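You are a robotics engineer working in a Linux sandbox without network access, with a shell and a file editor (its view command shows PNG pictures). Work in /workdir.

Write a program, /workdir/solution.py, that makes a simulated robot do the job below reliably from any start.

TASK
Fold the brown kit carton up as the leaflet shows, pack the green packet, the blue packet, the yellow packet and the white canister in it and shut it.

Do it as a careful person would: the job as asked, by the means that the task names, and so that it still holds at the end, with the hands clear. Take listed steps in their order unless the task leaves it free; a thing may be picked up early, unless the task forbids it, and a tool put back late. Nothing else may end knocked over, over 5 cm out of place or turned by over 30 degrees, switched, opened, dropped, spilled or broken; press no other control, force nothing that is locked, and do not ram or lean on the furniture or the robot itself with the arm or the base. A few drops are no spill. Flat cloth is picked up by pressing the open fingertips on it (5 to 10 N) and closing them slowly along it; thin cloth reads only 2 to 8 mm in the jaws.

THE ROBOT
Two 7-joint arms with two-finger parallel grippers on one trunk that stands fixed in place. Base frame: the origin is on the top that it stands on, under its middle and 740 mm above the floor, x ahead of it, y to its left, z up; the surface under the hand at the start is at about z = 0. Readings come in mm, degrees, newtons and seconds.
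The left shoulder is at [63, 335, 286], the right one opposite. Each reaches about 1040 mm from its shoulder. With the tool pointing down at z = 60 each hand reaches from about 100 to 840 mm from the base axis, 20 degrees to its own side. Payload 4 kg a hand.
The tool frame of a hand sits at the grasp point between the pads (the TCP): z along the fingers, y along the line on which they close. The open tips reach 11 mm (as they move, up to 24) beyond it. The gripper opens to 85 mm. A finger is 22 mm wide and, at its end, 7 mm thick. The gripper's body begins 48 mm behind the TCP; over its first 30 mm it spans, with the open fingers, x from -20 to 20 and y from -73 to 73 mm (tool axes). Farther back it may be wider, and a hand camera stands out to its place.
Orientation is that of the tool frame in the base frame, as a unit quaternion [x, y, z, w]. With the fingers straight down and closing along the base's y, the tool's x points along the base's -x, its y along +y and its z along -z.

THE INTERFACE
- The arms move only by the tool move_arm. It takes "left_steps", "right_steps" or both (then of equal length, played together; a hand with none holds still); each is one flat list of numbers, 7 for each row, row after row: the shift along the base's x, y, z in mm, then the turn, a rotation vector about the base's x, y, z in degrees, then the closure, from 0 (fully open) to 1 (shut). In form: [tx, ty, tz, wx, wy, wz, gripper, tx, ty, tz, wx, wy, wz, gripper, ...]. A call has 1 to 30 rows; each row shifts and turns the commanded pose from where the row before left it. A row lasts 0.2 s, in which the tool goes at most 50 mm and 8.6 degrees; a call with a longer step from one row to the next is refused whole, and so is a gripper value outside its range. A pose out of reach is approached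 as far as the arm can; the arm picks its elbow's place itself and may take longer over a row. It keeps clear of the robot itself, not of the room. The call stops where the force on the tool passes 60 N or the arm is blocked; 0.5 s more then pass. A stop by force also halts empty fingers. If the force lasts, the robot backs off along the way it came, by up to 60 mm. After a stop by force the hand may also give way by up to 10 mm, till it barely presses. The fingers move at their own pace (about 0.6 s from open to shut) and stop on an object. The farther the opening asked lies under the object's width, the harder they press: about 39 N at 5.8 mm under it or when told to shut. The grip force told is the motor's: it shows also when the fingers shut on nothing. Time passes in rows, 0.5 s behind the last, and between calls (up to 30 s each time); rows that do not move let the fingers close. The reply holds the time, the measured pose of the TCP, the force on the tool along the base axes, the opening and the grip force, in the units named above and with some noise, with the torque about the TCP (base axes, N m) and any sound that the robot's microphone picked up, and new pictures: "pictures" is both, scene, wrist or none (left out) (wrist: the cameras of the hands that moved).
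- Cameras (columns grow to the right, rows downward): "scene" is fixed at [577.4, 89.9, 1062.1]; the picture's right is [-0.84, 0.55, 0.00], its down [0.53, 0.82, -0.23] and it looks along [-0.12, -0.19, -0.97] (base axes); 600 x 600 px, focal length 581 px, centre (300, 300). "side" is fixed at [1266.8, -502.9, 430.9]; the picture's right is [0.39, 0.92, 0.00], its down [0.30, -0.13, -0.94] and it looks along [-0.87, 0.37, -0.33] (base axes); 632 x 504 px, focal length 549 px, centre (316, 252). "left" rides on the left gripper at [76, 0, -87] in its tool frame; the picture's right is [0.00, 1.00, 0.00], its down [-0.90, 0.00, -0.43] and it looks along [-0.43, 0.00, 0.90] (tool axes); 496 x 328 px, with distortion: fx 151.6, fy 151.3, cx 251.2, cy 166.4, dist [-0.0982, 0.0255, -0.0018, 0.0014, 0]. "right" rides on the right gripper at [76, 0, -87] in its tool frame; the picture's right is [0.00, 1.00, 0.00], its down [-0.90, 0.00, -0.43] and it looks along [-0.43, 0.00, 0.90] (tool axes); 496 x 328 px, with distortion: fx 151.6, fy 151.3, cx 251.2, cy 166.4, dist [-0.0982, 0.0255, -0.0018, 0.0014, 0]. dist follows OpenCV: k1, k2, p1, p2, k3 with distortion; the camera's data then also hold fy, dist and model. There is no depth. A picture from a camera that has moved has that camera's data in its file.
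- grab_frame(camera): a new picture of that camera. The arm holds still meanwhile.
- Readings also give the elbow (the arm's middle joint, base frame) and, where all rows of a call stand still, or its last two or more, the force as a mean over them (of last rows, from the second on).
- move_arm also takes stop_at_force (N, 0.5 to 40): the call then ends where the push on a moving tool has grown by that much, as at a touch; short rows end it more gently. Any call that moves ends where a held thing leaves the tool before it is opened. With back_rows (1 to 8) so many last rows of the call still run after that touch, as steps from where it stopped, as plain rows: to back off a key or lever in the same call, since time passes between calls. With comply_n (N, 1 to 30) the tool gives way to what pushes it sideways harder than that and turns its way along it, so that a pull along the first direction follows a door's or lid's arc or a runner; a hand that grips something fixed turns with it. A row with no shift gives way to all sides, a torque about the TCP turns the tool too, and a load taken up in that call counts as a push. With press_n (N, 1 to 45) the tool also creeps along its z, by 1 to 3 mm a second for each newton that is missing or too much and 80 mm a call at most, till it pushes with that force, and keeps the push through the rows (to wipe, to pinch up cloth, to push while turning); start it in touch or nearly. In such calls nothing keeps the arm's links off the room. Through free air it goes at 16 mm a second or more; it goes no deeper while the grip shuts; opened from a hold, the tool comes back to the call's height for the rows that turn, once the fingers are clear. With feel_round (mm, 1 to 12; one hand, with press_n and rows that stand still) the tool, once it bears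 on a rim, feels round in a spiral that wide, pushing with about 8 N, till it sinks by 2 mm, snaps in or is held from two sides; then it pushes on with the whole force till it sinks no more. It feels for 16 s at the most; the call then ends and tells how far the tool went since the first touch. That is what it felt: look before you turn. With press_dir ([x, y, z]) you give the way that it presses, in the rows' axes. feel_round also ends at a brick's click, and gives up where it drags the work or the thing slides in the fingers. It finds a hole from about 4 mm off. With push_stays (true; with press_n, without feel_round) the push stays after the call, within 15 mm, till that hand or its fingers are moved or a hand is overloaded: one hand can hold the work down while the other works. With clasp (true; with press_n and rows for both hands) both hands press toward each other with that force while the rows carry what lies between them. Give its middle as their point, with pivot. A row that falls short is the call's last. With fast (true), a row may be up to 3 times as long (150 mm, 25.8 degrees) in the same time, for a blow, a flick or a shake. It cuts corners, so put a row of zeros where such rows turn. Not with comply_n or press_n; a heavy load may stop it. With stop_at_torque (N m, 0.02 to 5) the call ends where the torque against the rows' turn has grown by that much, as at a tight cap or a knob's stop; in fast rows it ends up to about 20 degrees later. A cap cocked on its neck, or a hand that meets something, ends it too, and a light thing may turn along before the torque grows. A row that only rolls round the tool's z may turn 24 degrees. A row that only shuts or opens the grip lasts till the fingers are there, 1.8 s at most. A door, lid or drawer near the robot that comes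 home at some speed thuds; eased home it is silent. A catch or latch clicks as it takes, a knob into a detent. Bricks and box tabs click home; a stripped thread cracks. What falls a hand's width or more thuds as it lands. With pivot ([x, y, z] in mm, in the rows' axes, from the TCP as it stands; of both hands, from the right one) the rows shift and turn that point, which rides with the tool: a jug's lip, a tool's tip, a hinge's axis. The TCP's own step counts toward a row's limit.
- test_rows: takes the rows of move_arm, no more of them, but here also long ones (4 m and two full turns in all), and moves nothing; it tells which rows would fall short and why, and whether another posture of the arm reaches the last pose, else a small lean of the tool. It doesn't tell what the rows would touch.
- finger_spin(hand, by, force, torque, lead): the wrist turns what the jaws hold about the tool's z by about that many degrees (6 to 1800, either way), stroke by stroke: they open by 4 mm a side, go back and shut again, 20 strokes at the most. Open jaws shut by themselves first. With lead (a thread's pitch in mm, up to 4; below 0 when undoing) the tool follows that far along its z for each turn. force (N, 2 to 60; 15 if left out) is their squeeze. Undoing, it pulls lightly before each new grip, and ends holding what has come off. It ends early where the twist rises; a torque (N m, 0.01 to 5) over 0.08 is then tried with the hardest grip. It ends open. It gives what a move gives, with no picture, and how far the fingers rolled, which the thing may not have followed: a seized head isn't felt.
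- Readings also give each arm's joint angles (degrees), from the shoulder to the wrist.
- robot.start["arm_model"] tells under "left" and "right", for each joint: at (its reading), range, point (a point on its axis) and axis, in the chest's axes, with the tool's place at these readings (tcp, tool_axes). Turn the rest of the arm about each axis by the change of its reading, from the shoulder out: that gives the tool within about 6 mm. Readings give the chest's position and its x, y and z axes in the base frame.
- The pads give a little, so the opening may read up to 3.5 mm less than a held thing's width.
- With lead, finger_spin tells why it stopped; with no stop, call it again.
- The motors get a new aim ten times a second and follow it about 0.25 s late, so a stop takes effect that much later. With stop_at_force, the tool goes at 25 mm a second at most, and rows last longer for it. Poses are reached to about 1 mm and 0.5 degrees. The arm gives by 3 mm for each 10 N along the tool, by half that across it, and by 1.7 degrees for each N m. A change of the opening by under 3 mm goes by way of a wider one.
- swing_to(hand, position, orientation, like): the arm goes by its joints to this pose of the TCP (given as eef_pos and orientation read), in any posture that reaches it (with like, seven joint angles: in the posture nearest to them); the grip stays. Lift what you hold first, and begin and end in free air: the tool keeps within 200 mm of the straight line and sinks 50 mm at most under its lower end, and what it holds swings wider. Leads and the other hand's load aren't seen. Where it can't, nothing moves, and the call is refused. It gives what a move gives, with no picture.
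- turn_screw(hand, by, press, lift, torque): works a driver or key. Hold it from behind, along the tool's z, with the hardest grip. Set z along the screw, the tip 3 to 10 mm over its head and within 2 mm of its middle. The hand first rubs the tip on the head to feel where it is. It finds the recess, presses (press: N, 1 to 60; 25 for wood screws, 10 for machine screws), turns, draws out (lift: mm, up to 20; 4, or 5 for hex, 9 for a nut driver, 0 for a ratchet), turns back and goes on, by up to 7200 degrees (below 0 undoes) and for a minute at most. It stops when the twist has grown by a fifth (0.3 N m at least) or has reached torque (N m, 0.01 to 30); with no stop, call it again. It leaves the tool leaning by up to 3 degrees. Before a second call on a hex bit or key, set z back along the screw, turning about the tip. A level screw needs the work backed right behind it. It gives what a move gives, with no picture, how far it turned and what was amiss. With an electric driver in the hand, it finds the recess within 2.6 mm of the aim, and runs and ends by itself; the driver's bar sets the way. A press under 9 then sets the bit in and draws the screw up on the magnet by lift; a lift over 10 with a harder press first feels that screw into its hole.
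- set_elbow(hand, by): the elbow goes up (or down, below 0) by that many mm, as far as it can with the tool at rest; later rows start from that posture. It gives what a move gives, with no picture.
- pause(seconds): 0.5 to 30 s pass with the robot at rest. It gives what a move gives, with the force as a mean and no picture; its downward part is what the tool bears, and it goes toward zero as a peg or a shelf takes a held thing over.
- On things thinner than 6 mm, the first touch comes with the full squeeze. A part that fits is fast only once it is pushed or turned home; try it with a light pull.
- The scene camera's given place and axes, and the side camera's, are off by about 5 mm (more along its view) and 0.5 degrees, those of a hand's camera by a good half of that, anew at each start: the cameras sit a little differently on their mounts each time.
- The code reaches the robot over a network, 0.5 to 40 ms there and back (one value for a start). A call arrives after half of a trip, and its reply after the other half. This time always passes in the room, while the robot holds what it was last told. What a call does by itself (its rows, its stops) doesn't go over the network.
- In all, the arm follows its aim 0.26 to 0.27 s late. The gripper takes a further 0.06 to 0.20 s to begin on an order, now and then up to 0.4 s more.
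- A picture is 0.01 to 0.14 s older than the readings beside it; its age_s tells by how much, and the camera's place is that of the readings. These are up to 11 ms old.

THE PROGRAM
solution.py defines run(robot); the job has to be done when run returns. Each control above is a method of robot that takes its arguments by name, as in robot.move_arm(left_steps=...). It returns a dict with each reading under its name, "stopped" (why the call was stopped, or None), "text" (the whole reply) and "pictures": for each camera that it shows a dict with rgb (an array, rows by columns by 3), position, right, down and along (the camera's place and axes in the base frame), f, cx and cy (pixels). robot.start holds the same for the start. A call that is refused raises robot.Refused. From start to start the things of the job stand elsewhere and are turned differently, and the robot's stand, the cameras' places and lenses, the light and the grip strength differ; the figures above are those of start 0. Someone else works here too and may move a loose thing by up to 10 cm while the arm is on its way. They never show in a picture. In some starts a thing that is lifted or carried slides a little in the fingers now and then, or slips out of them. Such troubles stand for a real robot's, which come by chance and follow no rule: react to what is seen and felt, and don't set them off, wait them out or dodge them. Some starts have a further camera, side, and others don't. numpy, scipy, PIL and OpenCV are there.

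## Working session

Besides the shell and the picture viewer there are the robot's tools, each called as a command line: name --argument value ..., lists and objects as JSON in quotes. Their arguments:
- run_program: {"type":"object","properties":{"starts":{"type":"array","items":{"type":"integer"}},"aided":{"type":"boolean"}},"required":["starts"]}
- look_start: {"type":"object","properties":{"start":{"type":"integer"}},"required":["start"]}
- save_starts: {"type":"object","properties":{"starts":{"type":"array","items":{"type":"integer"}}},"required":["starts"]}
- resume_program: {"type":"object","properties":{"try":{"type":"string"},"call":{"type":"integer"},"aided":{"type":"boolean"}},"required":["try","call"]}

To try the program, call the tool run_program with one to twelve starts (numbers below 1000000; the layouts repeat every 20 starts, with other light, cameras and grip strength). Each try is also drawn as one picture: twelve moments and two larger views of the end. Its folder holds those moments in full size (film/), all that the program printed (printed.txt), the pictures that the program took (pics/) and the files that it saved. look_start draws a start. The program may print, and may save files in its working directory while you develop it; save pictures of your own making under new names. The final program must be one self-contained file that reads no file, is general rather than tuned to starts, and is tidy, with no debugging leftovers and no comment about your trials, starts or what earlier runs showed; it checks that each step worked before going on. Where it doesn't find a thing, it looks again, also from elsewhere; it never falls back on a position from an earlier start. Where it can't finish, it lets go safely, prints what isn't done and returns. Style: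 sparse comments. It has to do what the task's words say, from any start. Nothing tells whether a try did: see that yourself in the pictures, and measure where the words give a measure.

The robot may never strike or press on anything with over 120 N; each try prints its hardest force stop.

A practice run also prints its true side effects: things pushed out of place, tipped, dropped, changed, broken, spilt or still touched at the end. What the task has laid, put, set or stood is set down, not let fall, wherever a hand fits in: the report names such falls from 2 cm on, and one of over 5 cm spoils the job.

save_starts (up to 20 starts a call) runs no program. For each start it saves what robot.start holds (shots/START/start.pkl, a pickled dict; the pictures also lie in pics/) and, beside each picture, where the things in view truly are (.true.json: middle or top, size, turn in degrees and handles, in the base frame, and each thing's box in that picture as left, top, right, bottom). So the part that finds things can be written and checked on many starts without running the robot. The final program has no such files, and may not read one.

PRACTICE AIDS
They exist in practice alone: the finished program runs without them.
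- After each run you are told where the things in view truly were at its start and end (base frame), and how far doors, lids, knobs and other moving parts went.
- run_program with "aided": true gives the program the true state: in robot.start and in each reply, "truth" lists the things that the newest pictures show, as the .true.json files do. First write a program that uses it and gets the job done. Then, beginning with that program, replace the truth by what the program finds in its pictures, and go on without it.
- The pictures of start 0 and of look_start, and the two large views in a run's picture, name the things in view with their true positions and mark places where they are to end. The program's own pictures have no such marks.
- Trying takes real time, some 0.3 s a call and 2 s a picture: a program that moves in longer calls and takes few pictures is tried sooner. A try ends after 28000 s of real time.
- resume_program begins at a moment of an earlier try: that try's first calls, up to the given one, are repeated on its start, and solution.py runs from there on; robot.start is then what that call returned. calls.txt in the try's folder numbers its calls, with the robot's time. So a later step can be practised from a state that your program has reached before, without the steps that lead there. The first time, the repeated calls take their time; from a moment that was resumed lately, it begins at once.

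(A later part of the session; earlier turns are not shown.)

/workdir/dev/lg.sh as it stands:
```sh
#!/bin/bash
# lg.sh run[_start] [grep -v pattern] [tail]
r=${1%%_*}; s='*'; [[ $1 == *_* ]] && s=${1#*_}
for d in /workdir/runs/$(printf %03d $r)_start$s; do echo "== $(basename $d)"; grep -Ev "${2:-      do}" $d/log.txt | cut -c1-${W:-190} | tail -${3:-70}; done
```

run_program --starts '[18,0,3,10,17,1,5,11]' --aided true

```text
start 18: the program ran to its end; ended at 578 s after 319 calls; force stops 0; side effects: none; picture: runs/049_start18/film.png
truly, at the start (base frame, mm): brown kit carton middle [407.0, -48.0, 2.0], turned 129.0 degrees; green packet middle [557.0, -217.0, 9.0], turned 176.0 degrees; brown kit carton inside top [405.0, -49.0, 3.0], turned 129.0 degrees; blue packet middle [603.0, -136.0, 9.0], turned -126.0 degrees; yellow packet middle [189.0, 29.0, 9.0], turned -33.0 degrees; white canister middle [191.0, 183.0, 9.0], turned 89.0 degrees; brown kit carton left back ear middle [405.0, -198.0, 2.0], turned to 0.0 degrees (shut 90.0, open 0.0); brown kit carton left side middle [480.0, -138.0, 2.0], turned to 0.0 degrees (shut 90.0, open 0.0); brown kit carton left lid wing middle [325.0, -249.0, 2.0], turned to 0.0 degrees (shut 90.0, open 0.0); brown kit carton right front ear middle [410.0, 104.0, 2.0], turned to -0.0 degrees (shut 90.0, open 0.0); brown kit carton left front ear middle [555.0, -77.0, 2.0], turned to -0.0 degrees (shut 90.0, open 0.0); brown kit carton back wall middle [332.0, -108.0, 2.0], turned to -0.0 degrees (shut 90.0, open 0.0); brown kit carton inner wall middle [525.0, 48.0, 2.0], turned to -0.0 degrees (shut 90.0, open 0.0); brown kit carton wall top middle [503.0, 30.0, 2.0], turned to -0.0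 degrees (shut 90.0, open 0.0); brown kit carton front wall middle [482.0, 13.0, 2.0], turned to -0.0 degrees (shut 90.0, open 0.0); brown kit carton right side middle [334.0, 43.0, 2.0], turned to 0.0 degrees (shut 90.0, open 0.0)
truly, at the end (base frame, mm): brown kit carton middle [442.0, -89.0, 2.0], turned 127.0 degrees; green packet middle [597.0, -300.0, 9.0], turned 176.0 degrees; brown kit carton inside top [441.0, -90.0, 3.0], turned 127.0 degrees; blue packet middle [527.0, -374.0, 9.0], turned -124.0 degrees; yellow packet middle [189.0, 29.0, 9.0], turned -33.0 degrees; white canister middle [191.0, 183.0, 9.0], turned 89.0 degrees; carton leaflet middle [439.0, -549.0, 133.0], turned 152.0 degrees
truly, parts that move: brown kit carton left back ear turns from 90 (shut) to 0 (open) degrees: 0 at the start, -13.7 to 151.9 on the way, 87 at the end; brown kit carton left side turns from 90 (shut) to 0 (open) degrees: 0 at the start, 0 to 141.1 on the way, 89.4 at the end; brown kit carton left lid wing turns from 90 (shut) to 0 (open) degrees: 0 at the start, 0 to 0 on the way, 0 at the end; brown kit carton right front ear turns from 90 (shut) to 0 (open) degrees: -0 at the start, -12.6 to 152.8 on the way, 89.6 at the end; brown kit carton left front ear turns from 90 (shut) to 0 (open) degrees: -0 at the start, -13.7 to 154.7 on the way, 89.6 at the end; brown kit carton back wall turns from 90 (shut) to 0 (open) degrees: -0 at the start, -0.7 to 1.5 on the way, 0 at the end; brown kit carton inner wall turns from 90 (shut) to 0 (open) degrees: -0 at the start, -0.8 to 109.4 on the way, 98.7 at the end; brown kit carton wall top turns from 90 (shut) to 0 (open) degrees: -0 at the start, -0 to 98.7 on the way, 80.3 at the end
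FAILED 9 creasing the wings [('wing', 1), 5, 76] GiveUp('there is no place where both hands can work on the carton')

start 0: the program ran to its end; ended at 311 s after 147 calls; force stops 0; side effects: none; picture: runs/049_start0/film.png
truly, at the start (base frame, mm): brown kit carton middle [366.0, -76.0, 2.0], turned 119.0 degrees; green packet middle [631.0, -161.0, 9.0], turned -58.0 degrees; brown kit carton inside top [365.0, -77.0, 3.0], turned 119.0 degrees; blue packet middle [534.0, -259.0, 9.0], turned -150.0 degrees; yellow packet middle [137.0, 8.0, 9.0], turned -48.0 degrees; white canister middle [191.0, 129.0, 9.0], turned -45.0 degrees; brown kit carton left side middle [422.0, -178.0, 2.0], turned to 0.0 degrees (shut 90.0, open 0.0); brown kit carton left back ear middle [338.0, -224.0, 2.0], turned to 0.0 degrees (shut 90.0, open 0.0); brown kit carton left front ear middle [508.0, -131.0, 2.0], turned to -0.0 degrees (shut 90.0, open 0.0); carton leaflet middle [444.0, -523.0, 133.0], turned 140.0 degrees; brown kit carton right front ear middle [396.0, 73.0, 2.0], turned to -0.0 degrees (shut 90.0, open 0.0); brown kit carton right side middle [310.0, 26.0, 2.0], turned to 0.0 degrees (shut 90.0, open 0.0); brown kit carton left lid wing middle [251.0, -260.0, 2.0], turned to 0.0 degrees (shut 90.0, open 0.0); brown kit carton front wall middle [451.0, -30.0, 2.0], turned to -0.0 degrees (shut 90.0, open 0.0); brown kit carton wall top middle [475.0, -16.0, 2.0], turned to -0.0 degrees (shut 90.0, open 0.0); brown kit carton inner wall middle [499.0, -3.0, 2.0], turned to -0.0 degrees (shut 90.0, open 0.0)
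truly, at the end (base frame, mm): brown kit carton middle [374.0, -93.0, 2.0], turned 118.0 degrees; green packet middle [631.0, -161.0, 9.0], turned -58.0 degrees; brown kit carton inside top [373.0, -94.0, 3.0], turned 118.0 degrees; blue packet middle [534.0, -259.0, 9.0], turned -150.0 degrees; white canister middle [191.0, 129.0, 9.0], turned -45.0 degrees; brown kit carton right side middle [330.0, -11.0, 26.0], turned to 84.9 degrees (shut 90.0, open 0.0); brown kit carton right front ear middle [405.0, -4.0, 29.0], turned to 87.6 degrees (shut 90.0, open 0.0); brown kit carton right back ear middle [244.0, -53.0, 26.0], turned to -6.1 degrees (shut 90.0, open 0.0); brown kit carton left front ear middle [466.0, -119.0, 29.0], turned to 88.8 degrees (shut 90.0, open 0.0); brown kit carton front wall middle [459.0, -48.0, 2.0], turned to 0.1 degrees (shut 90.0, open 0.0); brown kit carton back wall middle [289.0, -139.0, 2.0], turned to -0.0 degrees (shut 90.0, open 0.0); brown kit carton left side middle [419.0, -177.0, 26.0], turned to 83.4 degrees (shut 90.0, open 0.0); brown kit carton wall top middle [484.0, -35.0, 2.0], turned to 0.0 degrees (shut 90.0, open 0.0); brown kit carton left back ear middle [334.0, -222.0, 26.0], turned to -0.3 degrees (shut 90.0, open 0.0); brown kit carton inner wall middle [508.0, -22.0, 2.0], turned to 0.0 degrees (shut 90.0, open 0.0); brown kit carton lid middle [209.0, -182.0, 2.0], turned to 0.0 degrees (shut 90.0, open 0.0)
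truly, parts that move: brown kit carton left side turns from 90 (shut) to 0 (open) degrees: 0 at the start, 0 to 140.1 on the way, 83.4 at the end; brown kit carton left back ear turns from 90 (shut) to 0 (open) degrees: 0 at the start, -11.5 to 0.2 on the way, -0.3 at the end; brown kit carton left front ear turns from 90 (shut) to 0 (open) degrees: -0 at the start, -11.6 to 153.9 on the way, 88.8 at the end; brown kit carton right front ear turns from 90 (shut) to 0 (open) degrees: -0 at the start, -18.3 to 152.3 on the way, 87.6 at the end; brown kit carton right side turns from 90 (shut) to 0 (open) degrees: 0 at the start, 0 to 142.6 on the way, 84.9 at the end; brown kit carton left lid wing turns from 90 (shut) to 0 (open) degrees: 0 at the start, 0 to 0 on the way, 0 at the end; brown kit carton front wall turns from 90 (shut) to 0 (open) degrees: -0 at the start, -0 to 0.1 on the way, 0.1 at the end; brown kit carton wall top turns from 90 (shut) to 0 (open) degrees: -0 at the start, -0 to -0 on the way, 0 at the end
Setback: the arm has no free way
FAILED 4 folding the ears [('ear', 1, -1)] Setback('the arm has no free way')

start 3: the program ran to its end; ended at 951 s after 536 calls; force stops 0; side effects: kit carton front is still touched; kit carton inner is still touched; picture: runs/049_start3/film.png
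truly, at the start (base frame, mm): brown kit carton middle [258.0, -338.0, 2.0], turned 62.0 degrees; green packet middle [325.0, -636.0, 9.0], turned -26.0 degrees; brown kit carton inside top [257.0, -337.0, 3.0], turned 62.0 degrees; blue packet middle [169.0, -624.0, 9.0], turned 34.0 degrees; yellow packet middle [324.0, -75.0, 9.0], turned -63.0 degrees; white canister middle [308.0, -170.0, 9.0], turned -74.0 degrees; carton leaflet middle [-7.0, -706.0, 133.0], turned 93.0 degrees; brown kit carton right front ear middle [399.0, -282.0, 2.0], turned to -0.0 degrees (shut 90.0, open 0.0); brown kit carton left front ear middle [289.0, -486.0, 2.0], turned to -0.0 degrees (shut 90.0, open 0.0); brown kit carton right side middle [314.0, -236.0, 2.0], turned to 0.0 degrees (shut 90.0, open 0.0); brown kit carton left side middle [203.0, -440.0, 2.0], turned to 0.0 degrees (shut 90.0, open 0.0)
truly, at the end (base frame, mm): brown kit carton middle [309.0, -182.0, 2.0], turned -15.0 degrees; green packet middle [325.0, -636.0, 9.0], turned -26.0 degrees; brown kit carton inside top [310.0, -180.0, 3.0], turned -15.0 degrees; blue packet middle [169.0, -624.0, 9.0], turned 34.0 degrees; yellow packet middle [199.0, 200.0, 9.0], turned -62.0 degrees; white canister middle [248.0, -552.0, 9.0], turned -75.0 degrees; brown kit carton wall top middle [292.0, -248.0, 51.0], turned to 81.6 degrees (shut 90.0, open 0.0); brown kit carton inner wall middle [293.0, -245.0, 27.0], turned to 98.8 degrees (shut 90.0, open 0.0); brown kit carton front wall middle [291.0, -251.0, 26.0], turned to 89.6 degrees (shut 90.0, open 0.0); brown kit carton right side middle [398.0, -205.0, 26.0], turned to 88.9 degrees (shut 90.0, open 0.0); brown kit carton left side middle [220.0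, -159.0, 26.0], turned to 88.9 degrees (shut 90.0, open 0.0); brown kit carton right back ear middle [389.0, -131.0, 27.0], turned to 87.4 degrees (shut 90.0, open 0.0); brown kit carton right lid wing middle [442.0, -23.0, 34.0], turned to 86.7 degrees (shut 90.0, open 0.0); brown kit carton left back ear middle [265.0, -98.0, 27.0], turned to 86.4 degrees (shut 90.0, open 0.0); brown kit carton back wall middle [334.0, -89.0, 5.0], turned to 8.1 degrees (shut 90.0, open 0.0); brown kit carton lid middle [357.0, -2.0, 15.0], turned to -2.3 degrees (shut 90.0, open 0.0)
truly, parts that move: brown kit carton right front ear turns from 90 (shut) to 0 (open) degrees: -0 at the start, -14 to 155.2 on the way, 89.6 at the end; brown kit carton left front ear turns from 90 (shut) to 0 (open) degrees: -0 at the start, -17.1 to 154.6 on the way, 89.6 at the end; brown kit carton right side turns from 90 (shut) to 0 (open) degrees: 0 at the start, 0 to 141.3 on the way, 88.9 at the end; brown kit carton left side turns from 90 (shut) to 0 (open) degrees: 0 at the start, 0 to 142.2 on the way, 88.9 at the end; brown kit carton inner wall turns from 90 (shut) to 0 (open) degrees: -0 at the start, -1.6 to 109.5 on the way, 98.8 at the end; brown kit carton wall top turns from 90 (shut) to 0 (open) degrees: -0 at the start, -1 to 98.6 on the way, 81.6 at the end; brown kit carton front wall turns from 90 (shut) to 0 (open) degrees: -0 at the start, -0 to 91.8 on the way, 89.6 at the end; brown kit carton left back ear turns from 90 (shut) to 0 (open) degrees: 0 at the start, -17.1 to 151.3 on the way, 86.4 at the end
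Setback: the arm was stopped: stopped (left hand): the arm was blocked; the commanded pose is now the measured one
Setback: the arm has no free way
FAILED 12 loosening the back wall [] Setback('the arm has no free way')

start 10: the program ran to its end; ended at 582 s after 284 calls; force stops 0; side effects: kit carton is still touched; kit carton inner is still touched; picture: runs/049_start10/film.png
truly, at the start (base frame, mm): brown kit carton middle [252.0, -12.0, 2.0], turned -96.0 degrees; green packet middle [184.0, 211.0, 9.0], turned -64.0 degrees; brown kit carton inside top [254.0, -12.0, 3.0], turned -96.0 degrees; blue packet middle [295.0, 233.0, 9.0], turned -148.0 degrees; yellow packet middle [165.0, -237.0, 9.0], turned -78.0 degrees; white canister middle [256.0, -218.0, 9.0], turned 127.0 degrees; brown kit carton right lid wing middle [431.0, -136.0, 2.0], turned to 0.0 degrees (shut 90.0, open 0.0); brown kit carton left lid wing middle [452.0, 74.0, 2.0], turned to 0.0 degrees (shut 90.0, open 0.0); brown kit carton left back ear middle [359.0, 94.0, 2.0], turned to 0.0 degrees (shut 90.0, open 0.0); carton leaflet middle [488.0, 373.0, 133.0], turned -80.0 degrees; brown kit carton lid flap middle [525.0, -39.0, 2.0], turned to 0.0 degrees (shut 90.0, open 0.0); brown kit carton lid middle [439.0, -30.0, 2.0], turned to -0.0 degrees (shut 90.0, open 0.0); brown kit carton right back ear middle [336.0, -137.0, 2.0], turned to 0.0 degrees (shut 90.0, open 0.0); brown kit carton back wall middle [348.0, -22.0, 2.0], turned to -0.0 degrees (shut 90.0, open 0.0); brown kit carton left side middle [263.0, 103.0, 2.0], turned to 0.0 degrees (shut 90.0, open 0.0); brown kit carton right side middle [241.0, -128.0, 2.0], turned to 0.0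 degrees (shut 90.0, open 0.0)
truly, at the end (base frame, mm): brown kit carton middle [466.0, -125.0, 1.0], turned -89.0 degrees; green packet middle [184.0, 211.0, 9.0], turned -64.0 degrees; brown kit carton inside top [467.0, -125.0, 3.0], turned -89.0 degrees; blue packet middle [295.0, 233.0, 9.0], turned -148.0 degrees; yellow packet middle [165.0, -237.0, 9.0], turned -78.0 degrees; white canister middle [249.0, -251.0, 9.0], turned 127.0 degrees; brown kit carton inner wall middle [404.0, -126.0, 61.0], turned to 7.0 degrees (shut 90.0, open 0.0); brown kit carton wall top middle [380.0, -127.0, 49.0], turned to 79.3 degrees (shut 90.0, open 0.0); brown kit carton front wall middle [385.0, -127.0, 25.0], turned to 69.1 degrees (shut 90.0, open 0.0); brown kit carton back wall middle [562.0, -123.0, 1.0], turned to 0.2 degrees (shut 90.0, open 0.0); brown kit carton left back ear middle [533.0, -57.0, 28.0], turned to 88.9 degrees (shut 90.0, open 0.0); brown kit carton right back ear middle [537.0, -189.0, 28.0], turned to 87.2 degrees (shut 90.0, open 0.0); brown kit carton left front ear middle [396.0, -62.0, 29.0], turned to 89.8 degrees (shut 90.0, open 0.0); brown kit carton right front ear middle [399.0, -191.0, 28.0], turned to 90.4 degrees (shut 90.0, open 0.0); brown kit carton left side middle [464.0, -31.0, 26.0], turned to 84.8 degrees (shut 90.0, open 0.0); brown kit carton right side middle [468.0, -218.0, 26.0], turned to 85.6 degrees (shut 90.0, open 0.0)
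truly, parts that move: brown kit carton right lid wing turns from 90 (shut) to 0 (open) degrees: 0 at the start, 0 to 0.2 on the way, 0.2 at the end; brown kit carton left lid wing turns from 90 (shut) to 0 (open) degrees: 0 at the start, 0 to 0.1 on the way, 0 at the end; brown kit carton left back ear turns from 90 (shut) to 0 (open) degrees: 0 at the start, -16.6 to 154.4 on the way, 88.9 at the end; brown kit carton lid flap turns from 90 (shut) to 0 (open) degrees: 0 at the start, 0 to 0 on the way, 0 at the end; brown kit carton lid turns from 90 (shut) to 0 (open) degrees: -0 at the start, -0.1 to -0 on the way, -0.1 at the end; brown kit carton right back ear turns from 90 (shut) to 0 (open) degrees: 0 at the start, -19.9 to 151.9 on the way, 87.2 at the end; brown kit carton back wall turns from 90 (shut) to 0 (open) degrees: -0 at the start, -0 to 0.2 on the way, 0.2 at the end; brown kit carton left side turns from 90 (shut) to 0 (open) degrees: 0 at the start, 0 to 142 on the way, 84.8 at the end
Setback: the arm fell short
FAILED 7 raising the front wall [] Setback('the arm fell short')

start 17: the program ran to its end; ended at 879 s after 477 calls; force stops 0; side effects: kit carton front is still touched; kit carton inner is still touched; picture: runs/049_start17/film.png
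truly, at the start (base frame, mm): brown kit carton middle [269.0, -285.0, 2.0], turned 93.0 degrees; green packet middle [212.0, -477.0, 9.0], turned -148.0 degrees; brown kit carton inside top [267.0, -285.0, 3.0], turned 93.0 degrees; blue packet middle [299.0, -514.0, 9.0], turned 91.0 degrees; yellow packet middle [242.0, 63.0, 9.0], turned -104.0 degrees; white canister middle [232.0, -64.0, 9.0], turned -151.0 degrees; brown kit carton right front ear middle [361.0, -164.0, 2.0], turned to -0.0 degrees (shut 90.0, open 0.0); brown kit carton right side middle [264.0, -169.0, 2.0], turned to 0.0 degrees (shut 90.0, open 0.0); brown kit carton right back ear middle [168.0, -173.0, 2.0], turned to 0.0 degrees (shut 90.0, open 0.0); brown kit carton wall top middle [393.0, -279.0, 2.0], turned to -0.0 degrees (shut 90.0, open 0.0); brown kit carton front wall middle [365.0, -280.0, 2.0], turned to -0.0 degrees (shut 90.0, open 0.0); brown kit carton inner wall middle [420.0, -278.0, 2.0], turned to -0.0 degrees (shut 90.0, open 0.0); brown kit carton left front ear middle [372.0, -396.0, 2.0], turned to -0.0 degrees (shut 90.0, open 0.0); brown kit carton left side middle [274.0, -401.0, 2.0], turned to 0.0 degrees (shut 90.0, open 0.0); brown kit carton back wall middle [173.0, -289.0, 2.0], turned to -0.0 degrees (shut 90.0, open 0.0); brown kit carton right lid wing middle [74.0, -188.0, 2.0], turned to 0.0 degrees (shut 90.0, open 0.0)
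truly, at the end (base frame, mm): brown kit carton middle [311.0, -301.0, 2.0], turned -30.0 degrees; green packet middle [212.0, -477.0, 9.0], turned -148.0 degrees; brown kit carton inside top [312.0, -299.0, 3.0], turned -30.0 degrees; blue packet middle [299.0, -514.0, 9.0], turned 91.0 degrees; yellow packet middle [242.0, 63.0, 9.0], turned -104.0 degrees; white canister middle [198.0, -24.0, 9.0], turned -151.0 degrees; brown kit carton wall top middle [277.0, -360.0, 51.0], turned to 82.3 degrees (shut 90.0, open 0.0); brown kit carton inner wall middle [278.0, -357.0, 27.0], turned to 98.2 degrees (shut 90.0, open 0.0); brown kit carton front wall middle [275.0, -363.0, 26.0], turned to 89.6 degrees (shut 90.0, open 0.0); brown kit carton right front ear middle [331.0, -391.0, 26.0], turned to 89.6 degrees (shut 90.0, open 0.0); brown kit carton left front ear middle [223.0, -329.0, 27.0], turned to 89.6 degrees (shut 90.0, open 0.0); brown kit carton right side middle [390.0, -346.0, 26.0], turned to 89.2 degrees (shut 90.0, open 0.0); brown kit carton left side middle [231.0, -255.0, 26.0], turned to 89.2 degrees (shut 90.0, open 0.0); brown kit carton left back ear middle [290.0, -208.0, 26.0], turned to 87.8 degrees (shut 90.0, open 0.0); brown kit carton left lid wing middle [328.0, -94.0, 34.0], turned to 86.0 degrees (shut 90.0, open 0.0); brown kit carton right back ear middle [401.0, -272.0, 26.0], turned to 87.4 degrees (shut 90.0, open 0.0)
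truly, parts that move: brown kit carton right front ear turns from 90 (shut) to 0 (open) degrees: -0 at the start, -13.6 to 152.2 on the way, 89.6 at the end; brown kit carton right side turns from 90 (shut) to 0 (open) degrees: 0 at the start, 0 to 141.1 on the way, 89.2 at the end; brown kit carton right back ear turns from 90 (shut) to 0 (open) degrees: 0 at the start, -13.5 to 153 on the way, 87.4 at the end; brown kit carton wall top turns from 90 (shut) to 0 (open) degrees: -0 at the start, -0.1 to 98.6 on the way, 82.3 at the end; brown kit carton front wall turns from 90 (shut) to 0 (open) degrees: -0 at the start, -0 to 91.4 on the way, 89.6 at the end; brown kit carton inner wall turns from 90 (shut) to 0 (open) degrees: -0 at the start, -0.7 to 102.8 on the way, 98.2 at the end; brown kit carton left front ear turns from 90 (shut) to 0 (open) degrees: -0 at the start, -11.5 to 152.8 on the way, 89.6 at the end; brown kit carton left side turns from 90 (shut) to 0 (open) degrees: 0 at the start, 0 to 140.1 on the way, 89.2 at the end
Setback: the arm was stopped: stopped (right hand): the held thing left the tool; the commanded pose is now the measured one
Setback: the arm has no free way
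FAILED 12 loosening the back wall [] Setback('the arm has no free way')

start 1: the program ran to its end; ended at 631 s after 334 calls; force stops 0; side effects: none; picture: runs/049_start1/film.png
truly, at the start (base frame, mm): brown kit carton middle [340.0, -9.0, 2.0], turned 149.0 degrees; green packet middle [499.0, -160.0, 9.0], turned 100.0 degrees; brown kit carton inside top [339.0, -10.0, 3.0], turned 149.0 degrees; blue packet middle [413.0, -251.0, 9.0], turned 84.0 degrees; yellow packet middle [169.0, 115.0, 9.0], turned 28.0 degrees; white canister middle [66.0, 56.0, 9.0], turned 82.0 degrees; brown kit carton inner wall middle [419.0, 121.0, 2.0], turned to -0.0 degrees (shut 90.0, open 0.0); brown kit carton wall top middle [405.0, 97.0, 2.0], turned to -0.0 degrees (shut 90.0, open 0.0); brown kit carton left front ear middle [490.0, 14.0, 2.0], turned to -0.0 degrees (shut 90.0, open 0.0); brown kit carton front wall middle [390.0, 74.0, 2.0], turned to -0.0 degrees (shut 90.0, open 0.0); carton leaflet middle [424.0, -530.0, 133.0], turned 145.0 degrees; brown kit carton right front ear middle [292.0, 135.0, 2.0], turned to -0.0 degrees (shut 90.0, open 0.0); brown kit carton left lid wing middle [331.0, -226.0, 2.0], turned to 0.0 degrees (shut 90.0, open 0.0); brown kit carton left side middle [439.0, -69.0, 2.0], turned to 0.0 degrees (shut 90.0, open 0.0); brown kit carton left back ear middle [389.0, -151.0, 2.0], turned to 0.0 degrees (shut 90.0, open 0.0); brown kit carton right side middle [241.0, 52.0, 2.0], turned to 0.0 degrees (shut 90.0, open 0.0)
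truly, at the end (base frame, mm): brown kit carton middle [460.0, -16.0, 2.0], turned 144.0 degrees; green packet middle [550.0, -298.0, 9.0], turned 100.0 degrees; brown kit carton inside top [459.0, -18.0, 3.0], turned 144.0 degrees; blue packet middle [551.0, -399.0, 9.0], turned 84.0 degrees; yellow packet middle [169.0, 115.0, 9.0], turned 28.0 degrees; white canister middle [66.0, 56.0, 9.0], turned 82.0 degrees; carton leaflet middle [424.0, -530.0, 133.0], turned 145.0 degrees
truly, parts that move: brown kit carton inner wall turns from 90 (shut) to 0 (open) degrees: -0 at the start, -0.9 to 110.8 on the way, 98.7 at the end; brown kit carton wall top turns from 90 (shut) to 0 (open) degrees: -0 at the start, -0 to 98.7 on the way, 80.4 at the end; brown kit carton left front ear turns from 90 (shut) to 0 (open) degrees: -0 at the start, -5.7 to 154 on the way, 89.6 at the end; brown kit carton front wall turns from 90 (shut) to 0 (open) degrees: -0 at the start, -0 to 91.8 on the way, 89.5 at the end; brown kit carton right front ear turns from 90 (shut) to 0 (open) degrees: -0 at the start, -17 to 152.9 on the way, 89.6 at the end; brown kit carton left lid wing turns from 90 (shut) to 0 (open) degrees: 0 at the start, 0 to 0.1 on the way, 0.1 at the end; brown kit carton left side turns from 90 (shut) to 0 (open) degrees: 0 at the start, 0 to 137.3 on the way, 89.5 at the end; brown kit carton left back ear turns from 90 (shut) to 0 (open) degrees: 0 at the start, -5.6 to 153.7 on the way, 87.9 at the end
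FAILED 9 creasing the wings [('wing', 1), 5, 76] GiveUp('there is no place where both hands can work on the carton')

start 5: the program ran to its end; ended at 901 s after 510 calls; force stops 0; side effects: kit carton front is still touched; kit carton inner is still touched; picture: runs/049_start5/film.png
truly, at the start (base frame, mm): brown kit carton middle [388.0, -31.0, 2.0], turned 125.0 degrees; green packet middle [617.0, -205.0, 9.0], turned -68.0 degrees; brown kit carton inside top [387.0, -32.0, 3.0], turned 125.0 degrees; blue packet middle [517.0, -229.0, 9.0], turned 106.0 degrees; yellow packet middle [218.0, 76.0, 9.0], turned 153.0 degrees; white canister middle [260.0, 126.0, 9.0], turned 79.0 degrees; brown kit carton right front ear middle [402.0, 120.0, 2.0], turned to -0.0 degrees (shut 90.0, open 0.0); brown kit carton wall top middle [491.0, 39.0, 2.0], turned to -0.0 degrees (shut 90.0, open 0.0); brown kit carton inner wall middle [513.0, 55.0, 2.0], turned to -0.0 degrees (shut 90.0, open 0.0); brown kit carton front wall middle [468.0, 24.0, 2.0], turned to -0.0 degrees (shut 90.0, open 0.0); carton leaflet middle [493.0, -473.0, 133.0], turned 145.0 degrees; brown kit carton left side middle [455.0, -127.0, 2.0], turned to 0.0 degrees (shut 90.0, open 0.0); brown kit carton left back ear middle [376.0, -181.0, 2.0], turned to 0.0 degrees (shut 90.0, open 0.0); brown kit carton right side middle [322.0, 64.0, 2.0], turned to 0.0 degrees (shut 90.0, open 0.0); brown kit carton left front ear middle [535.0, -71.0, 2.0], turned to -0.0 degrees (shut 90.0, open 0.0); brown kit carton left lid wing middle [292.0, -226.0, 2.0], turned to 0.0 degrees (shut 90.0, open 0.0)
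truly, at the end (base frame, mm): brown kit carton middle [382.0, 103.0, 2.0], turned -136.0 degrees; green packet middle [617.0, -205.0, 9.0], turned -68.0 degrees; brown kit carton inside top [383.0, 101.0, 3.0], turned -136.0 degrees; blue packet middle [525.0, -248.0, 9.0], turned 108.0 degrees; yellow packet middle [218.0, 76.0, 9.0], turned 153.0 degrees; white canister middle [249.0, 175.0, 9.0], turned 79.0 degrees; brown kit carton wall top middle [335.0, 152.0, 51.0], turned to 81.7 degrees (shut 90.0, open 0.0); brown kit carton inner wall middle [337.0, 150.0, 28.0], turned to 98.8 degrees (shut 90.0, open 0.0); brown kit carton front wall middle [332.0, 155.0, 27.0], turned to 89.6 degrees (shut 90.0, open 0.0); brown kit carton left side middle [448.0, 166.0, 26.0], turned to 88.9 degrees (shut 90.0, open 0.0); brown kit carton right side middle [315.0, 39.0, 27.0], turned to 88.9 degrees (shut 90.0, open 0.0); brown kit carton right back ear middle [383.0, 8.0, 27.0], turned to 86.9 degrees (shut 90.0, open 0.0); brown kit carton right lid wing middle [448.0, -94.0, 35.0], turned to 86.9 degrees (shut 90.0, open 0.0); brown kit carton left back ear middle [476.0, 97.0, 27.0], turned to 87.7 degrees (shut 90.0, open 0.0); brown kit carton back wall middle [448.0, 33.0, 5.0], turned to 8.5 degrees (shut 90.0, open 0.0); brown kit carton lid middle [510.0, -32.0, 16.0], turned to -2.2 degrees (shut 90.0, open 0.0)
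truly, parts that move: brown kit carton right front ear turns from 90 (shut) to 0 (open) degrees: -0 at the start, -16.6 to 153.4 on the way, 89.6 at the end; brown kit carton wall top turns from 90 (shut) to 0 (open) degrees: -0 at the start, -0 to 99 on the way, 81.7 at the end; brown kit carton inner wall turns from 90 (shut) to 0 (open) degrees: -0 at the start, -0.7 to 110.5 on the way, 98.8 at the end; brown kit carton front wall turns from 90 (shut) to 0 (open) degrees: -0 at the start, -0 to 91.7 on the way, 89.6 at the end; brown kit carton left side turns from 90 (shut) to 0 (open) degrees: 0 at the start, 0 to 140.8 on the way, 88.9 at the end; brown kit carton left back ear turns from 90 (shut) to 0 (open) degrees: 0 at the start, -12.9 to 153.8 on the way, 87.7 at the end; brown kit carton right side turns from 90 (shut) to 0 (open) degrees: 0 at the start, 0 to 142 on the way, 88.9 at the end; brown kit carton left front ear turns from 90 (shut) to 0 (open) degrees: -0 at the start, -12.9 to 154 on the way, 89.6 at the end
Setback: the arm has no free way
FAILED 12 loosening the back wall [] Setback('the arm has no free way')

start 11: the program ran to its end; ended at 578 s after 269 calls; force stops 0; side effects: kit carton is still touched; kit carton inner is still touched; picture: runs/049_start11/film.png
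truly, at the start (base frame, mm): brown kit carton middle [223.0, 7.0, 2.0], turned -86.0 degrees; green packet middle [125.0, 209.0, 9.0], turned -167.0 degrees; brown kit carton inside top [225.0, 7.0, 3.0], turned -86.0 degrees; blue packet middle [221.0, 277.0, 9.0], turned 52.0 degrees; yellow packet middle [151.0, -233.0, 9.0], turned -96.0 degrees; white canister middle [338.0, -179.0, 9.0], turned -158.0 degrees; brown kit carton left lid wing middle [406.0, 125.0, 2.0], turned to 0.0 degrees (shut 90.0, open 0.0); carton leaflet middle [437.0, 409.0, 133.0], turned -81.0 degrees; brown kit carton left back ear middle [311.0, 129.0, 2.0], turned to 0.0 degrees (shut 90.0, open 0.0); brown kit carton right lid wing middle [420.0, -86.0, 2.0], turned to 0.0 degrees (shut 90.0, open 0.0); brown kit carton lid middle [410.0, 19.0, 2.0], turned to -0.0 degrees (shut 90.0, open 0.0); brown kit carton right back ear middle [326.0, -102.0, 2.0], turned to 0.0 degrees (shut 90.0, open 0.0); brown kit carton lid flap middle [496.0, 25.0, 2.0], turned to 0.0 degrees (shut 90.0, open 0.0); brown kit carton back wall middle [319.0, 13.0, 2.0], turned to -0.0 degrees (shut 90.0, open 0.0); brown kit carton left side middle [216.0, 123.0, 2.0], turned to 0.0 degrees (shut 90.0, open 0.0); brown kit carton right side middle [230.0, -109.0, 2.0], turned to 0.0 degrees (shut 90.0, open 0.0)
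truly, at the end (base frame, mm): brown kit carton middle [426.0, -82.0, 1.0], turned -80.0 degrees; green packet middle [125.0, 209.0, 9.0], turned -167.0 degrees; brown kit carton inside top [428.0, -82.0, 3.0], turned -80.0 degrees; blue packet middle [221.0, 277.0, 9.0], turned 52.0 degrees; yellow packet middle [151.0, -233.0, 9.0], turned -96.0 degrees; white canister middle [250.0, -251.0, 9.0], turned -158.0 degrees; brown kit carton inner wall middle [368.0, -93.0, 60.0], turned to 7.1 degrees (shut 90.0, open 0.0); brown kit carton wall top middle [343.0, -97.0, 49.0], turned to 80.4 degrees (shut 90.0, open 0.0); brown kit carton front wall middle [348.0, -97.0, 25.0], turned to 70.4 degrees (shut 90.0, open 0.0); brown kit carton back wall middle [521.0, -65.0, 2.0], turned to 0.2 degrees (shut 90.0, open 0.0); brown kit carton left back ear middle [482.0, -4.0, 28.0], turned to 88.6 degrees (shut 90.0, open 0.0); brown kit carton right back ear middle [506.0, -135.0, 28.0], turned to 88.1 degrees (shut 90.0, open 0.0); brown kit carton left front ear middle [347.0, -31.0, 29.0], turned to 88.4 degrees (shut 90.0, open 0.0); brown kit carton right front ear middle [370.0, -158.0, 29.0], turned to 87.7 degrees (shut 90.0, open 0.0); brown kit carton left side middle [409.0, 10.0, 26.0], turned to 84.6 degrees (shut 90.0, open 0.0); brown kit carton right side middle [443.0, -174.0, 26.0], turned to 84.8 degrees (shut 90.0, open 0.0)
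truly, parts that move: brown kit carton left lid wing turns from 90 (shut) to 0 (open) degrees: 0 at the start, 0 to 0.2 on the way, 0.2 at the end; brown kit carton left back ear turns from 90 (shut) to 0 (open) degrees: 0 at the start, -14.7 to 153.6 on the way, 88.6 at the end; brown kit carton right lid wing turns from 90 (shut) to 0 (open) degrees: 0 at the start, 0 to 0.1 on the way, 0 at the end; brown kit carton lid turns from 90 (shut) to 0 (open) degrees: -0 at the start, -0.1 to -0 on the way, -0.1 at the end; brown kit carton right back ear turns from 90 (shut) to 0 (open) degrees: 0 at the start, -16.2 to 152.7 on the way, 88.1 at the end; brown kit carton lid flap turns from 90 (shut) to 0 (open) degrees: 0 at the start, 0 to 0 on the way, 0 at the end; brown kit carton back wall turns from 90 (shut) to 0 (open) degrees: -0 at the start, -0 to 0.2 on the way, 0.2 at the end; brown kit carton left side turns from 90 (shut) to 0 (open) degrees: 0 at the start, 0 to 141.6 on the way, 84.6 at the end
Setback: the arm fell short
FAILED 7 raising the front wall [] Setback('the arm fell short')
```

```bash
cd /workdir; for d in runs/049_*; do echo $d; grep -E "PRINT|REFUSED" $d/log.txt | cut -c1-160 | tail -6; grep STEP $d/log.txt | tail -1; done
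```

```text
runs/049_start0
PRINT Setback: the arm has no free way
PRINT FAILED 4 folding the ears [('ear', 1, -1)] Setback('the arm has no free way')
STEP 4 call 130 t=273 real=366 folding the ears ('ear', 1, -1)
runs/049_start1
PRINT FAILED 9 creasing the wings [('wing', 1), 5, 76] GiveUp('there is no place where both hands can work on the carton')
STEP 9 call 326 t=612 real=809 creasing the wings ('wing', 1) 5 76
runs/049_start10
PRINT Setback: the arm fell short
PRINT FAILED 7 raising the front wall [] Setback('the arm fell short')
STEP 7 call 246 t=526 real=661 raising the front wall
runs/049_start11
PRINT Setback: the arm fell short
PRINT FAILED 7 raising the front wall [] Setback('the arm fell short')
STEP 7 call 244 t=535 real=665 raising the front wall
runs/049_start17
PRINT Setback: the arm was stopped: stopped (right hand): the held thing left the tool; the commanded pose is now the measured one
PRINT Setback: the arm has no free way
PRINT FAILED 12 loosening the back wall [] Setback('the arm has no free way')
STEP 12 call 459 t=852 real=1175 loosening the back wall
runs/049_start18
PRINT FAILED 9 creasing the wings [('wing', 1), 5, 76] GiveUp('there is no place where both hands can work on the carton')
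STEP 9 call 319 t=578 real=784 creasing the wings ('wing', 1) 5 76
runs/049_start3
PRINT Setback: the arm was stopped: stopped (left hand): the arm was blocked; the commanded pose is now the measured one
PRINT Setback: the arm has no free way
PRINT FAILED 12 loosening the back wall [] Setback('the arm has no free way')
STEP 12 call 518 t=917 real=1263 loosening the back wall
runs/049_start5
PRINT Setback: the arm has no free way
PRINT FAILED 12 loosening the back wall [] Setback('the arm has no free way')
STEP 12 call 492 t=868 real=1158 loosening the back wall
```

```bash
cd /workdir; W=150 dev/lg.sh 49_0 "things|xxx" 9;  W=150 dev/lg.sh 49_10 "things" 9; W=150 dev/lg.sh 49_11 "things" 6;  W=170 dev/lg.sh 49_3 "things" 13; W=150 dev/lg.sh 49_17 "things" 5;  W=150 dev/lg.sh 49_5 "things" 5; grep -hE "station|probe" runs/049_start{18,1,5,10}/log.txt | cut -c1-150
```

```text
== 049_start0
STEP 4 call 130 t=273 real=366 folding the ears ('ear', 1, -1)
  135 284s look a0.96 [375. -94.  28.] err [ 0.4 -1.8 -0.2]
      do 136 l [ 0.6 29.5  6.3] F [-0.  9. 36.] w0.0
  142 293s look a0.96 [375. -95.  28.] err [ 0.8 -1.4 -0.1]
  engage left right Press F [-5.  8. 36.]
      do 143 r [ 40.6 -81.4  12.4] F [-1.  0. -1.] w22.8 oF [-1.  8. 34.]
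      do 145 r [ 40.7 -73.7 111.6] F [ 1. -0. -0.] w37.2 oF [-0.  8. 35.]
PRINT Setback: the arm has no free way
PRINT FAILED 4 folding the ears [('ear', 1, -1)] Setback('the arm has no free way')
== 049_start10
      do 274 l [184.2   1.1  -0.2] F [10. -1.  4.] w0.0 oF [ 4.  3. 32.]
      do 275 l [166.1   0.3  50.6] F [ 6. -1.  2.] w0.0 oF [ 3.  2. 31.]
      do 276 l [193.6   0.4  50.1] F [ 0. -0.  0.] w0.0 oF [ 4.  3. 31.]
  279 566s look a0.88 [ 465. -124.  181.] err [-0.  -0.6  0.2] to=0/3
      do 281 l [44.8 -0.4 60.3] F [ 1. -2.  7.] w0.0 oF [ 2.  1. 30.]
  ! 283 move_arm ['left hand out of reach, approached as far as the arm can: row 3 (row 3: the arm would meet the other arm; short by 4.0 mm and 6.0 d
PRINT Setback: the arm fell short
  ! 284 move_arm ['left hand out of reach, approached as far as the arm can: row 1 (row 1: the arm would meet the other arm; short by 41.0 mm and 0.0 
PRINT FAILED 7 raising the front wall [] Setback('the arm fell short')
== 049_start11
  264 563s look a0.84 [426. -81. 191.] err [-0.9 -0.6  0.9]
      do 266 l [43.8  0.7 59.7] F [ 1. -2.  6.] w0.2 oF [-0.  1. 29.]
  ! 268 move_arm ['left hand out of reach, approached as far as the arm can: row 3 (row 3: the arm would meet the other arm; short by 3.0 mm and 5.0 d
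PRINT Setback: the arm fell short
  ! 269 move_arm ['left hand out of reach, approached as far as the arm can: row 1 (row 1: the arm would meet the other arm; short by 42.0 mm and 0.0 
PRINT FAILED 7 raising the front wall [] Setback('the arm fell short')
== 049_start3
  518 917s look a0.97 [ 308. -182.  256.] err [-2.1 -0.4 -0.4] fl=48/46 s+=91/89 e+-=81/90
STEP 12 call 518 t=917 real=1263 loosening the back wall
  522 929s look a0.99 [ 308. -182.  255.] err [-1.7 -0.4 -0.5] fr=88/90 to=38/82 in=150/98 fl=55/46 e+-=84/90 e--=88/86
      do 523 r [68.2  1.2 32.8] F [ 1. -0.  0.] w40.0
  531 940s look a0.97 [ 308. -181.  255.] err [-0.9 -1.4  0.3] to=80/82 in=111/99 fl=48/46 e-+=86/87
  engage right left WallJaws F [0. 1. 0.]
      do 532 l [-196.9   92.6   13.4] F [0. 0. 2.] w24.9 oF [-0.  1. -0.]
      do 533 l [-196.7   88.5   12.4] F [-0. -0. -0.] w2.9 oF [1. 0. 0.]
      do 534 l [-156.1   88.9   99.2] F [-4.  1.  0.] w3.3 oF [ 3. -1.  1.]
      do 535 l [-153.8   99.9  100.2] F [-0.  1. -0.] w55.4 oF [ 1.  0. -0.]
      do 536 l [-115.6  102.1  138.1] F [-1.  1. -1.] w55.4 oF [-0.  1. -0.]
PRINT Setback: the arm has no free way
PRINT FAILED 12 loosening the back wall [] Setback('the arm has no free way')
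== 049_start17
      do 475 l [-155.1  -88.    98.6] F [-3. -2. -1.] w2.8 oF [3. 0. 1.]
      do 476 l [-154.7 -100.    98.2] F [-0.  1.  0.] w55.1 oF [ 1. -0. -1.]
      do 477 l [-113.8 -100.3  136.4] F [ 0. -0.  0.] w55.1 oF [-0.  0. -0.]
PRINT Setback: the arm has no free way
PRINT FAILED 12 loosening the back wall [] Setback('the arm has no free way')
== 049_start5
      do 508 r [-156.5   88.6   99.6] F [-3.  1. -1.] w3.2 oF [ 3. -0.  2.]
      do 509 r [-153.8  100.5   99.2] F [-1.  0. -1.] w55.6 oF [-1. -1. -0.]
      do 510 r [-113.5  101.1  137.7] F [-1.  1.  1.] w55.6 oF [ 1. -0.  1.]
PRINT Setback: the arm has no free way
PRINT FAILED 12 loosening the back wall [] Setback('the arm has no free way')
  station [ 445.  -100.    38.9] {'in': 22, 's+': 21, 'fr': 25, 's-': 26, 'e++': 28, 'e-+': 27, 'e+-': 26, 'e--': 26}
  station [480.  -20.   58.5] {'s+': 21, 'e++': 27, 'e-+': 27, 'fr': 27, 'in': 22, 's-': 26, 'e+-': 27, 'e--': 26}
  probe [579.6 -10.6] True
  station [585.   20.   53.9] {'ba': 3, 'li': 5, 'fl': 14, 'w+': 26, 'w-': 26, 'pi': 18}
  probe [685.   21.4] False
  station [480.   20.   34.7] {'fr': 26, 's+': 19, 'e-+': 26, 'in': 23, 's-': 26, 'e++': 28, 'e+-': 26, 'e--': 26}
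  probe [574.9 -11.5] True
  probe [483.7 119.9] True
  station [375. 100. 135.] {'li': 22, 'w+': 20, 'w-': 25, 'fl': 26, 'pi': 25, 'ba': 21}
  probe [597.7  -9.6] True
  probe [389.1 199. ] True
  station [ 515.  -140.   174.5] {'s-': 28, 'in': 26, 'fr': 26, 's+': 28, 'e++': 26, 'e-+': 26, 'e+-': 28, 'e--': 27}
  probe [ 567.  -225.4] True
  probe [582.4 -66.1] True
  station [ 480.  -140.   179.9] {'in': 26, 's-': 28, 'fr': 26, 's+': 28, 'e++': 20, 'e-+': 26, 'e+-': 28, 'e--': 27}
```

```bash
cd /workdir; cat dev/lay.py | head -40; grep -B6 -A3 "blocked" runs/049_start3/log.txt | cut -c1-170 | head -14;  grep -B4 -A2 "swing_to.*held" runs/049_start17/log.txt | cut -c1-170; for s in 18 0 3 10 17 1 5 11; do grep -E "station" runs/049_start$s/log.txt | cut -c1-40 | tr '\n' ' '; echo; done
```

```text
import json,glob,pickle,numpy as np
def layout(i):
    T={}
    for f in sorted(glob.glob(f'/workdir/shots/{i}/pics/*.true.json')):
        t=json.load(open(f))
        for x in (t if isinstance(t,list) else t.get('things',t)): T[x['name']]=x
    s=pickle.load(open(f'/workdir/shots/{i}/start.pkl','rb'))
    return s,T
def lib(*mods):
    g={}
    for m in mods: exec(compile(open(f'/workdir/src/{m}.py').read(),m,'exec'),g)
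    return g
      do 432 l [-203.9  113.   110.2] F [-0.  0.  0.] w0.0 oF [ 6. -3. 33.]
  441 778s look a0.97 [ 303. -178.  256.] err [-2.2 -0.8  0.6] in=125/98 s+=91/89 w+=88/87
    things g:1/-1 b:1/-2 y:1/1 w:0/0
STEP 10 call 441 t=778 real=1039 creasing the wings ('wing', -1) 5 76
  445 785s look a0.96 [ 303. -178.  255.] err [-1.7 -0.7  0.4]
      do 446 l [-203.8   31.7    6.1] F [-5. -8. 34.] w0.0
  ! 449 swing_to ['the left forearm leant on something, up to 18 N', 'stopped (left hand): the arm was blocked; the commanded pose is now the measured one']
PRINT Setback: the arm was stopped: stopped (left hand): the arm was blocked; the commanded pose is now the measured one
  ! 450 swing_to ['the right forearm leant on something, up to 7 N']
  459 816s look a0.97 [ 302. -179.  255.] err [-1.6 -0.4  0.4] w+=85/87
      do 460 l [-201.8   32.2    6. ] F [-5. -8. 32.] w0.0
  engage left right Press F [-4.  6. 20.]
      do 257 r [171.7  -0.2  64.6] F [-0. -0. -1.] w55.2 oF [-3.  6. 20.] fr=50.4 to=31.9 in=1.3 [0. 1. 2.]
      do 259 r [64.9  0.3 52.6] F [2. 1. 3.] w56.7 oF [-2.  6. 20.] fr=91.2 to=58.5 in=7.1 [0. 1. 1.]
      do 261 r [56.5  0.2 30.5] F [-1. -1.  8.] w37.0 oF [-3.  6. 19.] fr=90.6 to=98.6 in=34.3 [0. 0. 1.]
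  ! 266 swing_to ['stopped (right hand): the held thing left the tool; the commanded pose is now the measured one']
PRINT Setback: the arm was stopped: stopped (right hand): the held thing left the tool; the commanded pose is now the measured one
  274 537s look a0.99 [ 389. -284.    3.] err [-0.1 -0.7  0.4] to=57/58 in=19/18 e++=85/87
  station [ 445.  -100.    38.9] {'in':  
  station [ 375.  -100.    28.8] {'s+':  
  station [480.  -60.  331.5] {'e++': 27   station [445.  -60.  331.5] {'e++': 27   station [410.  -60.  331.5] {'s-': 4,    station [410.  -60.  340.6] {'s-': 11,   station [ 305. -180. -105.] {'li': 21, 
  station [ 515.  -140.   174.5] {'s-':    station [ 480.  -140.   179.9] {'in':  
  station [ 445.  -260.     2.7] {'e--':   station [ 340. -300. -135.] {'li': 23,   station [ 340. -260. -120.] {'w+': 26,   station [ 305. -300. -120.] {'w+': 27, 
  station [480.  -20.   58.5] {'s+': 21,   station [585.   20.   53.9] {'ba': 3,  
  station [480.   20.   34.7] {'fr': 26,   station [375. 100. 135.] {'li': 22, 'w 
  station [ 480.  -100.   183.7] {'in':  
```

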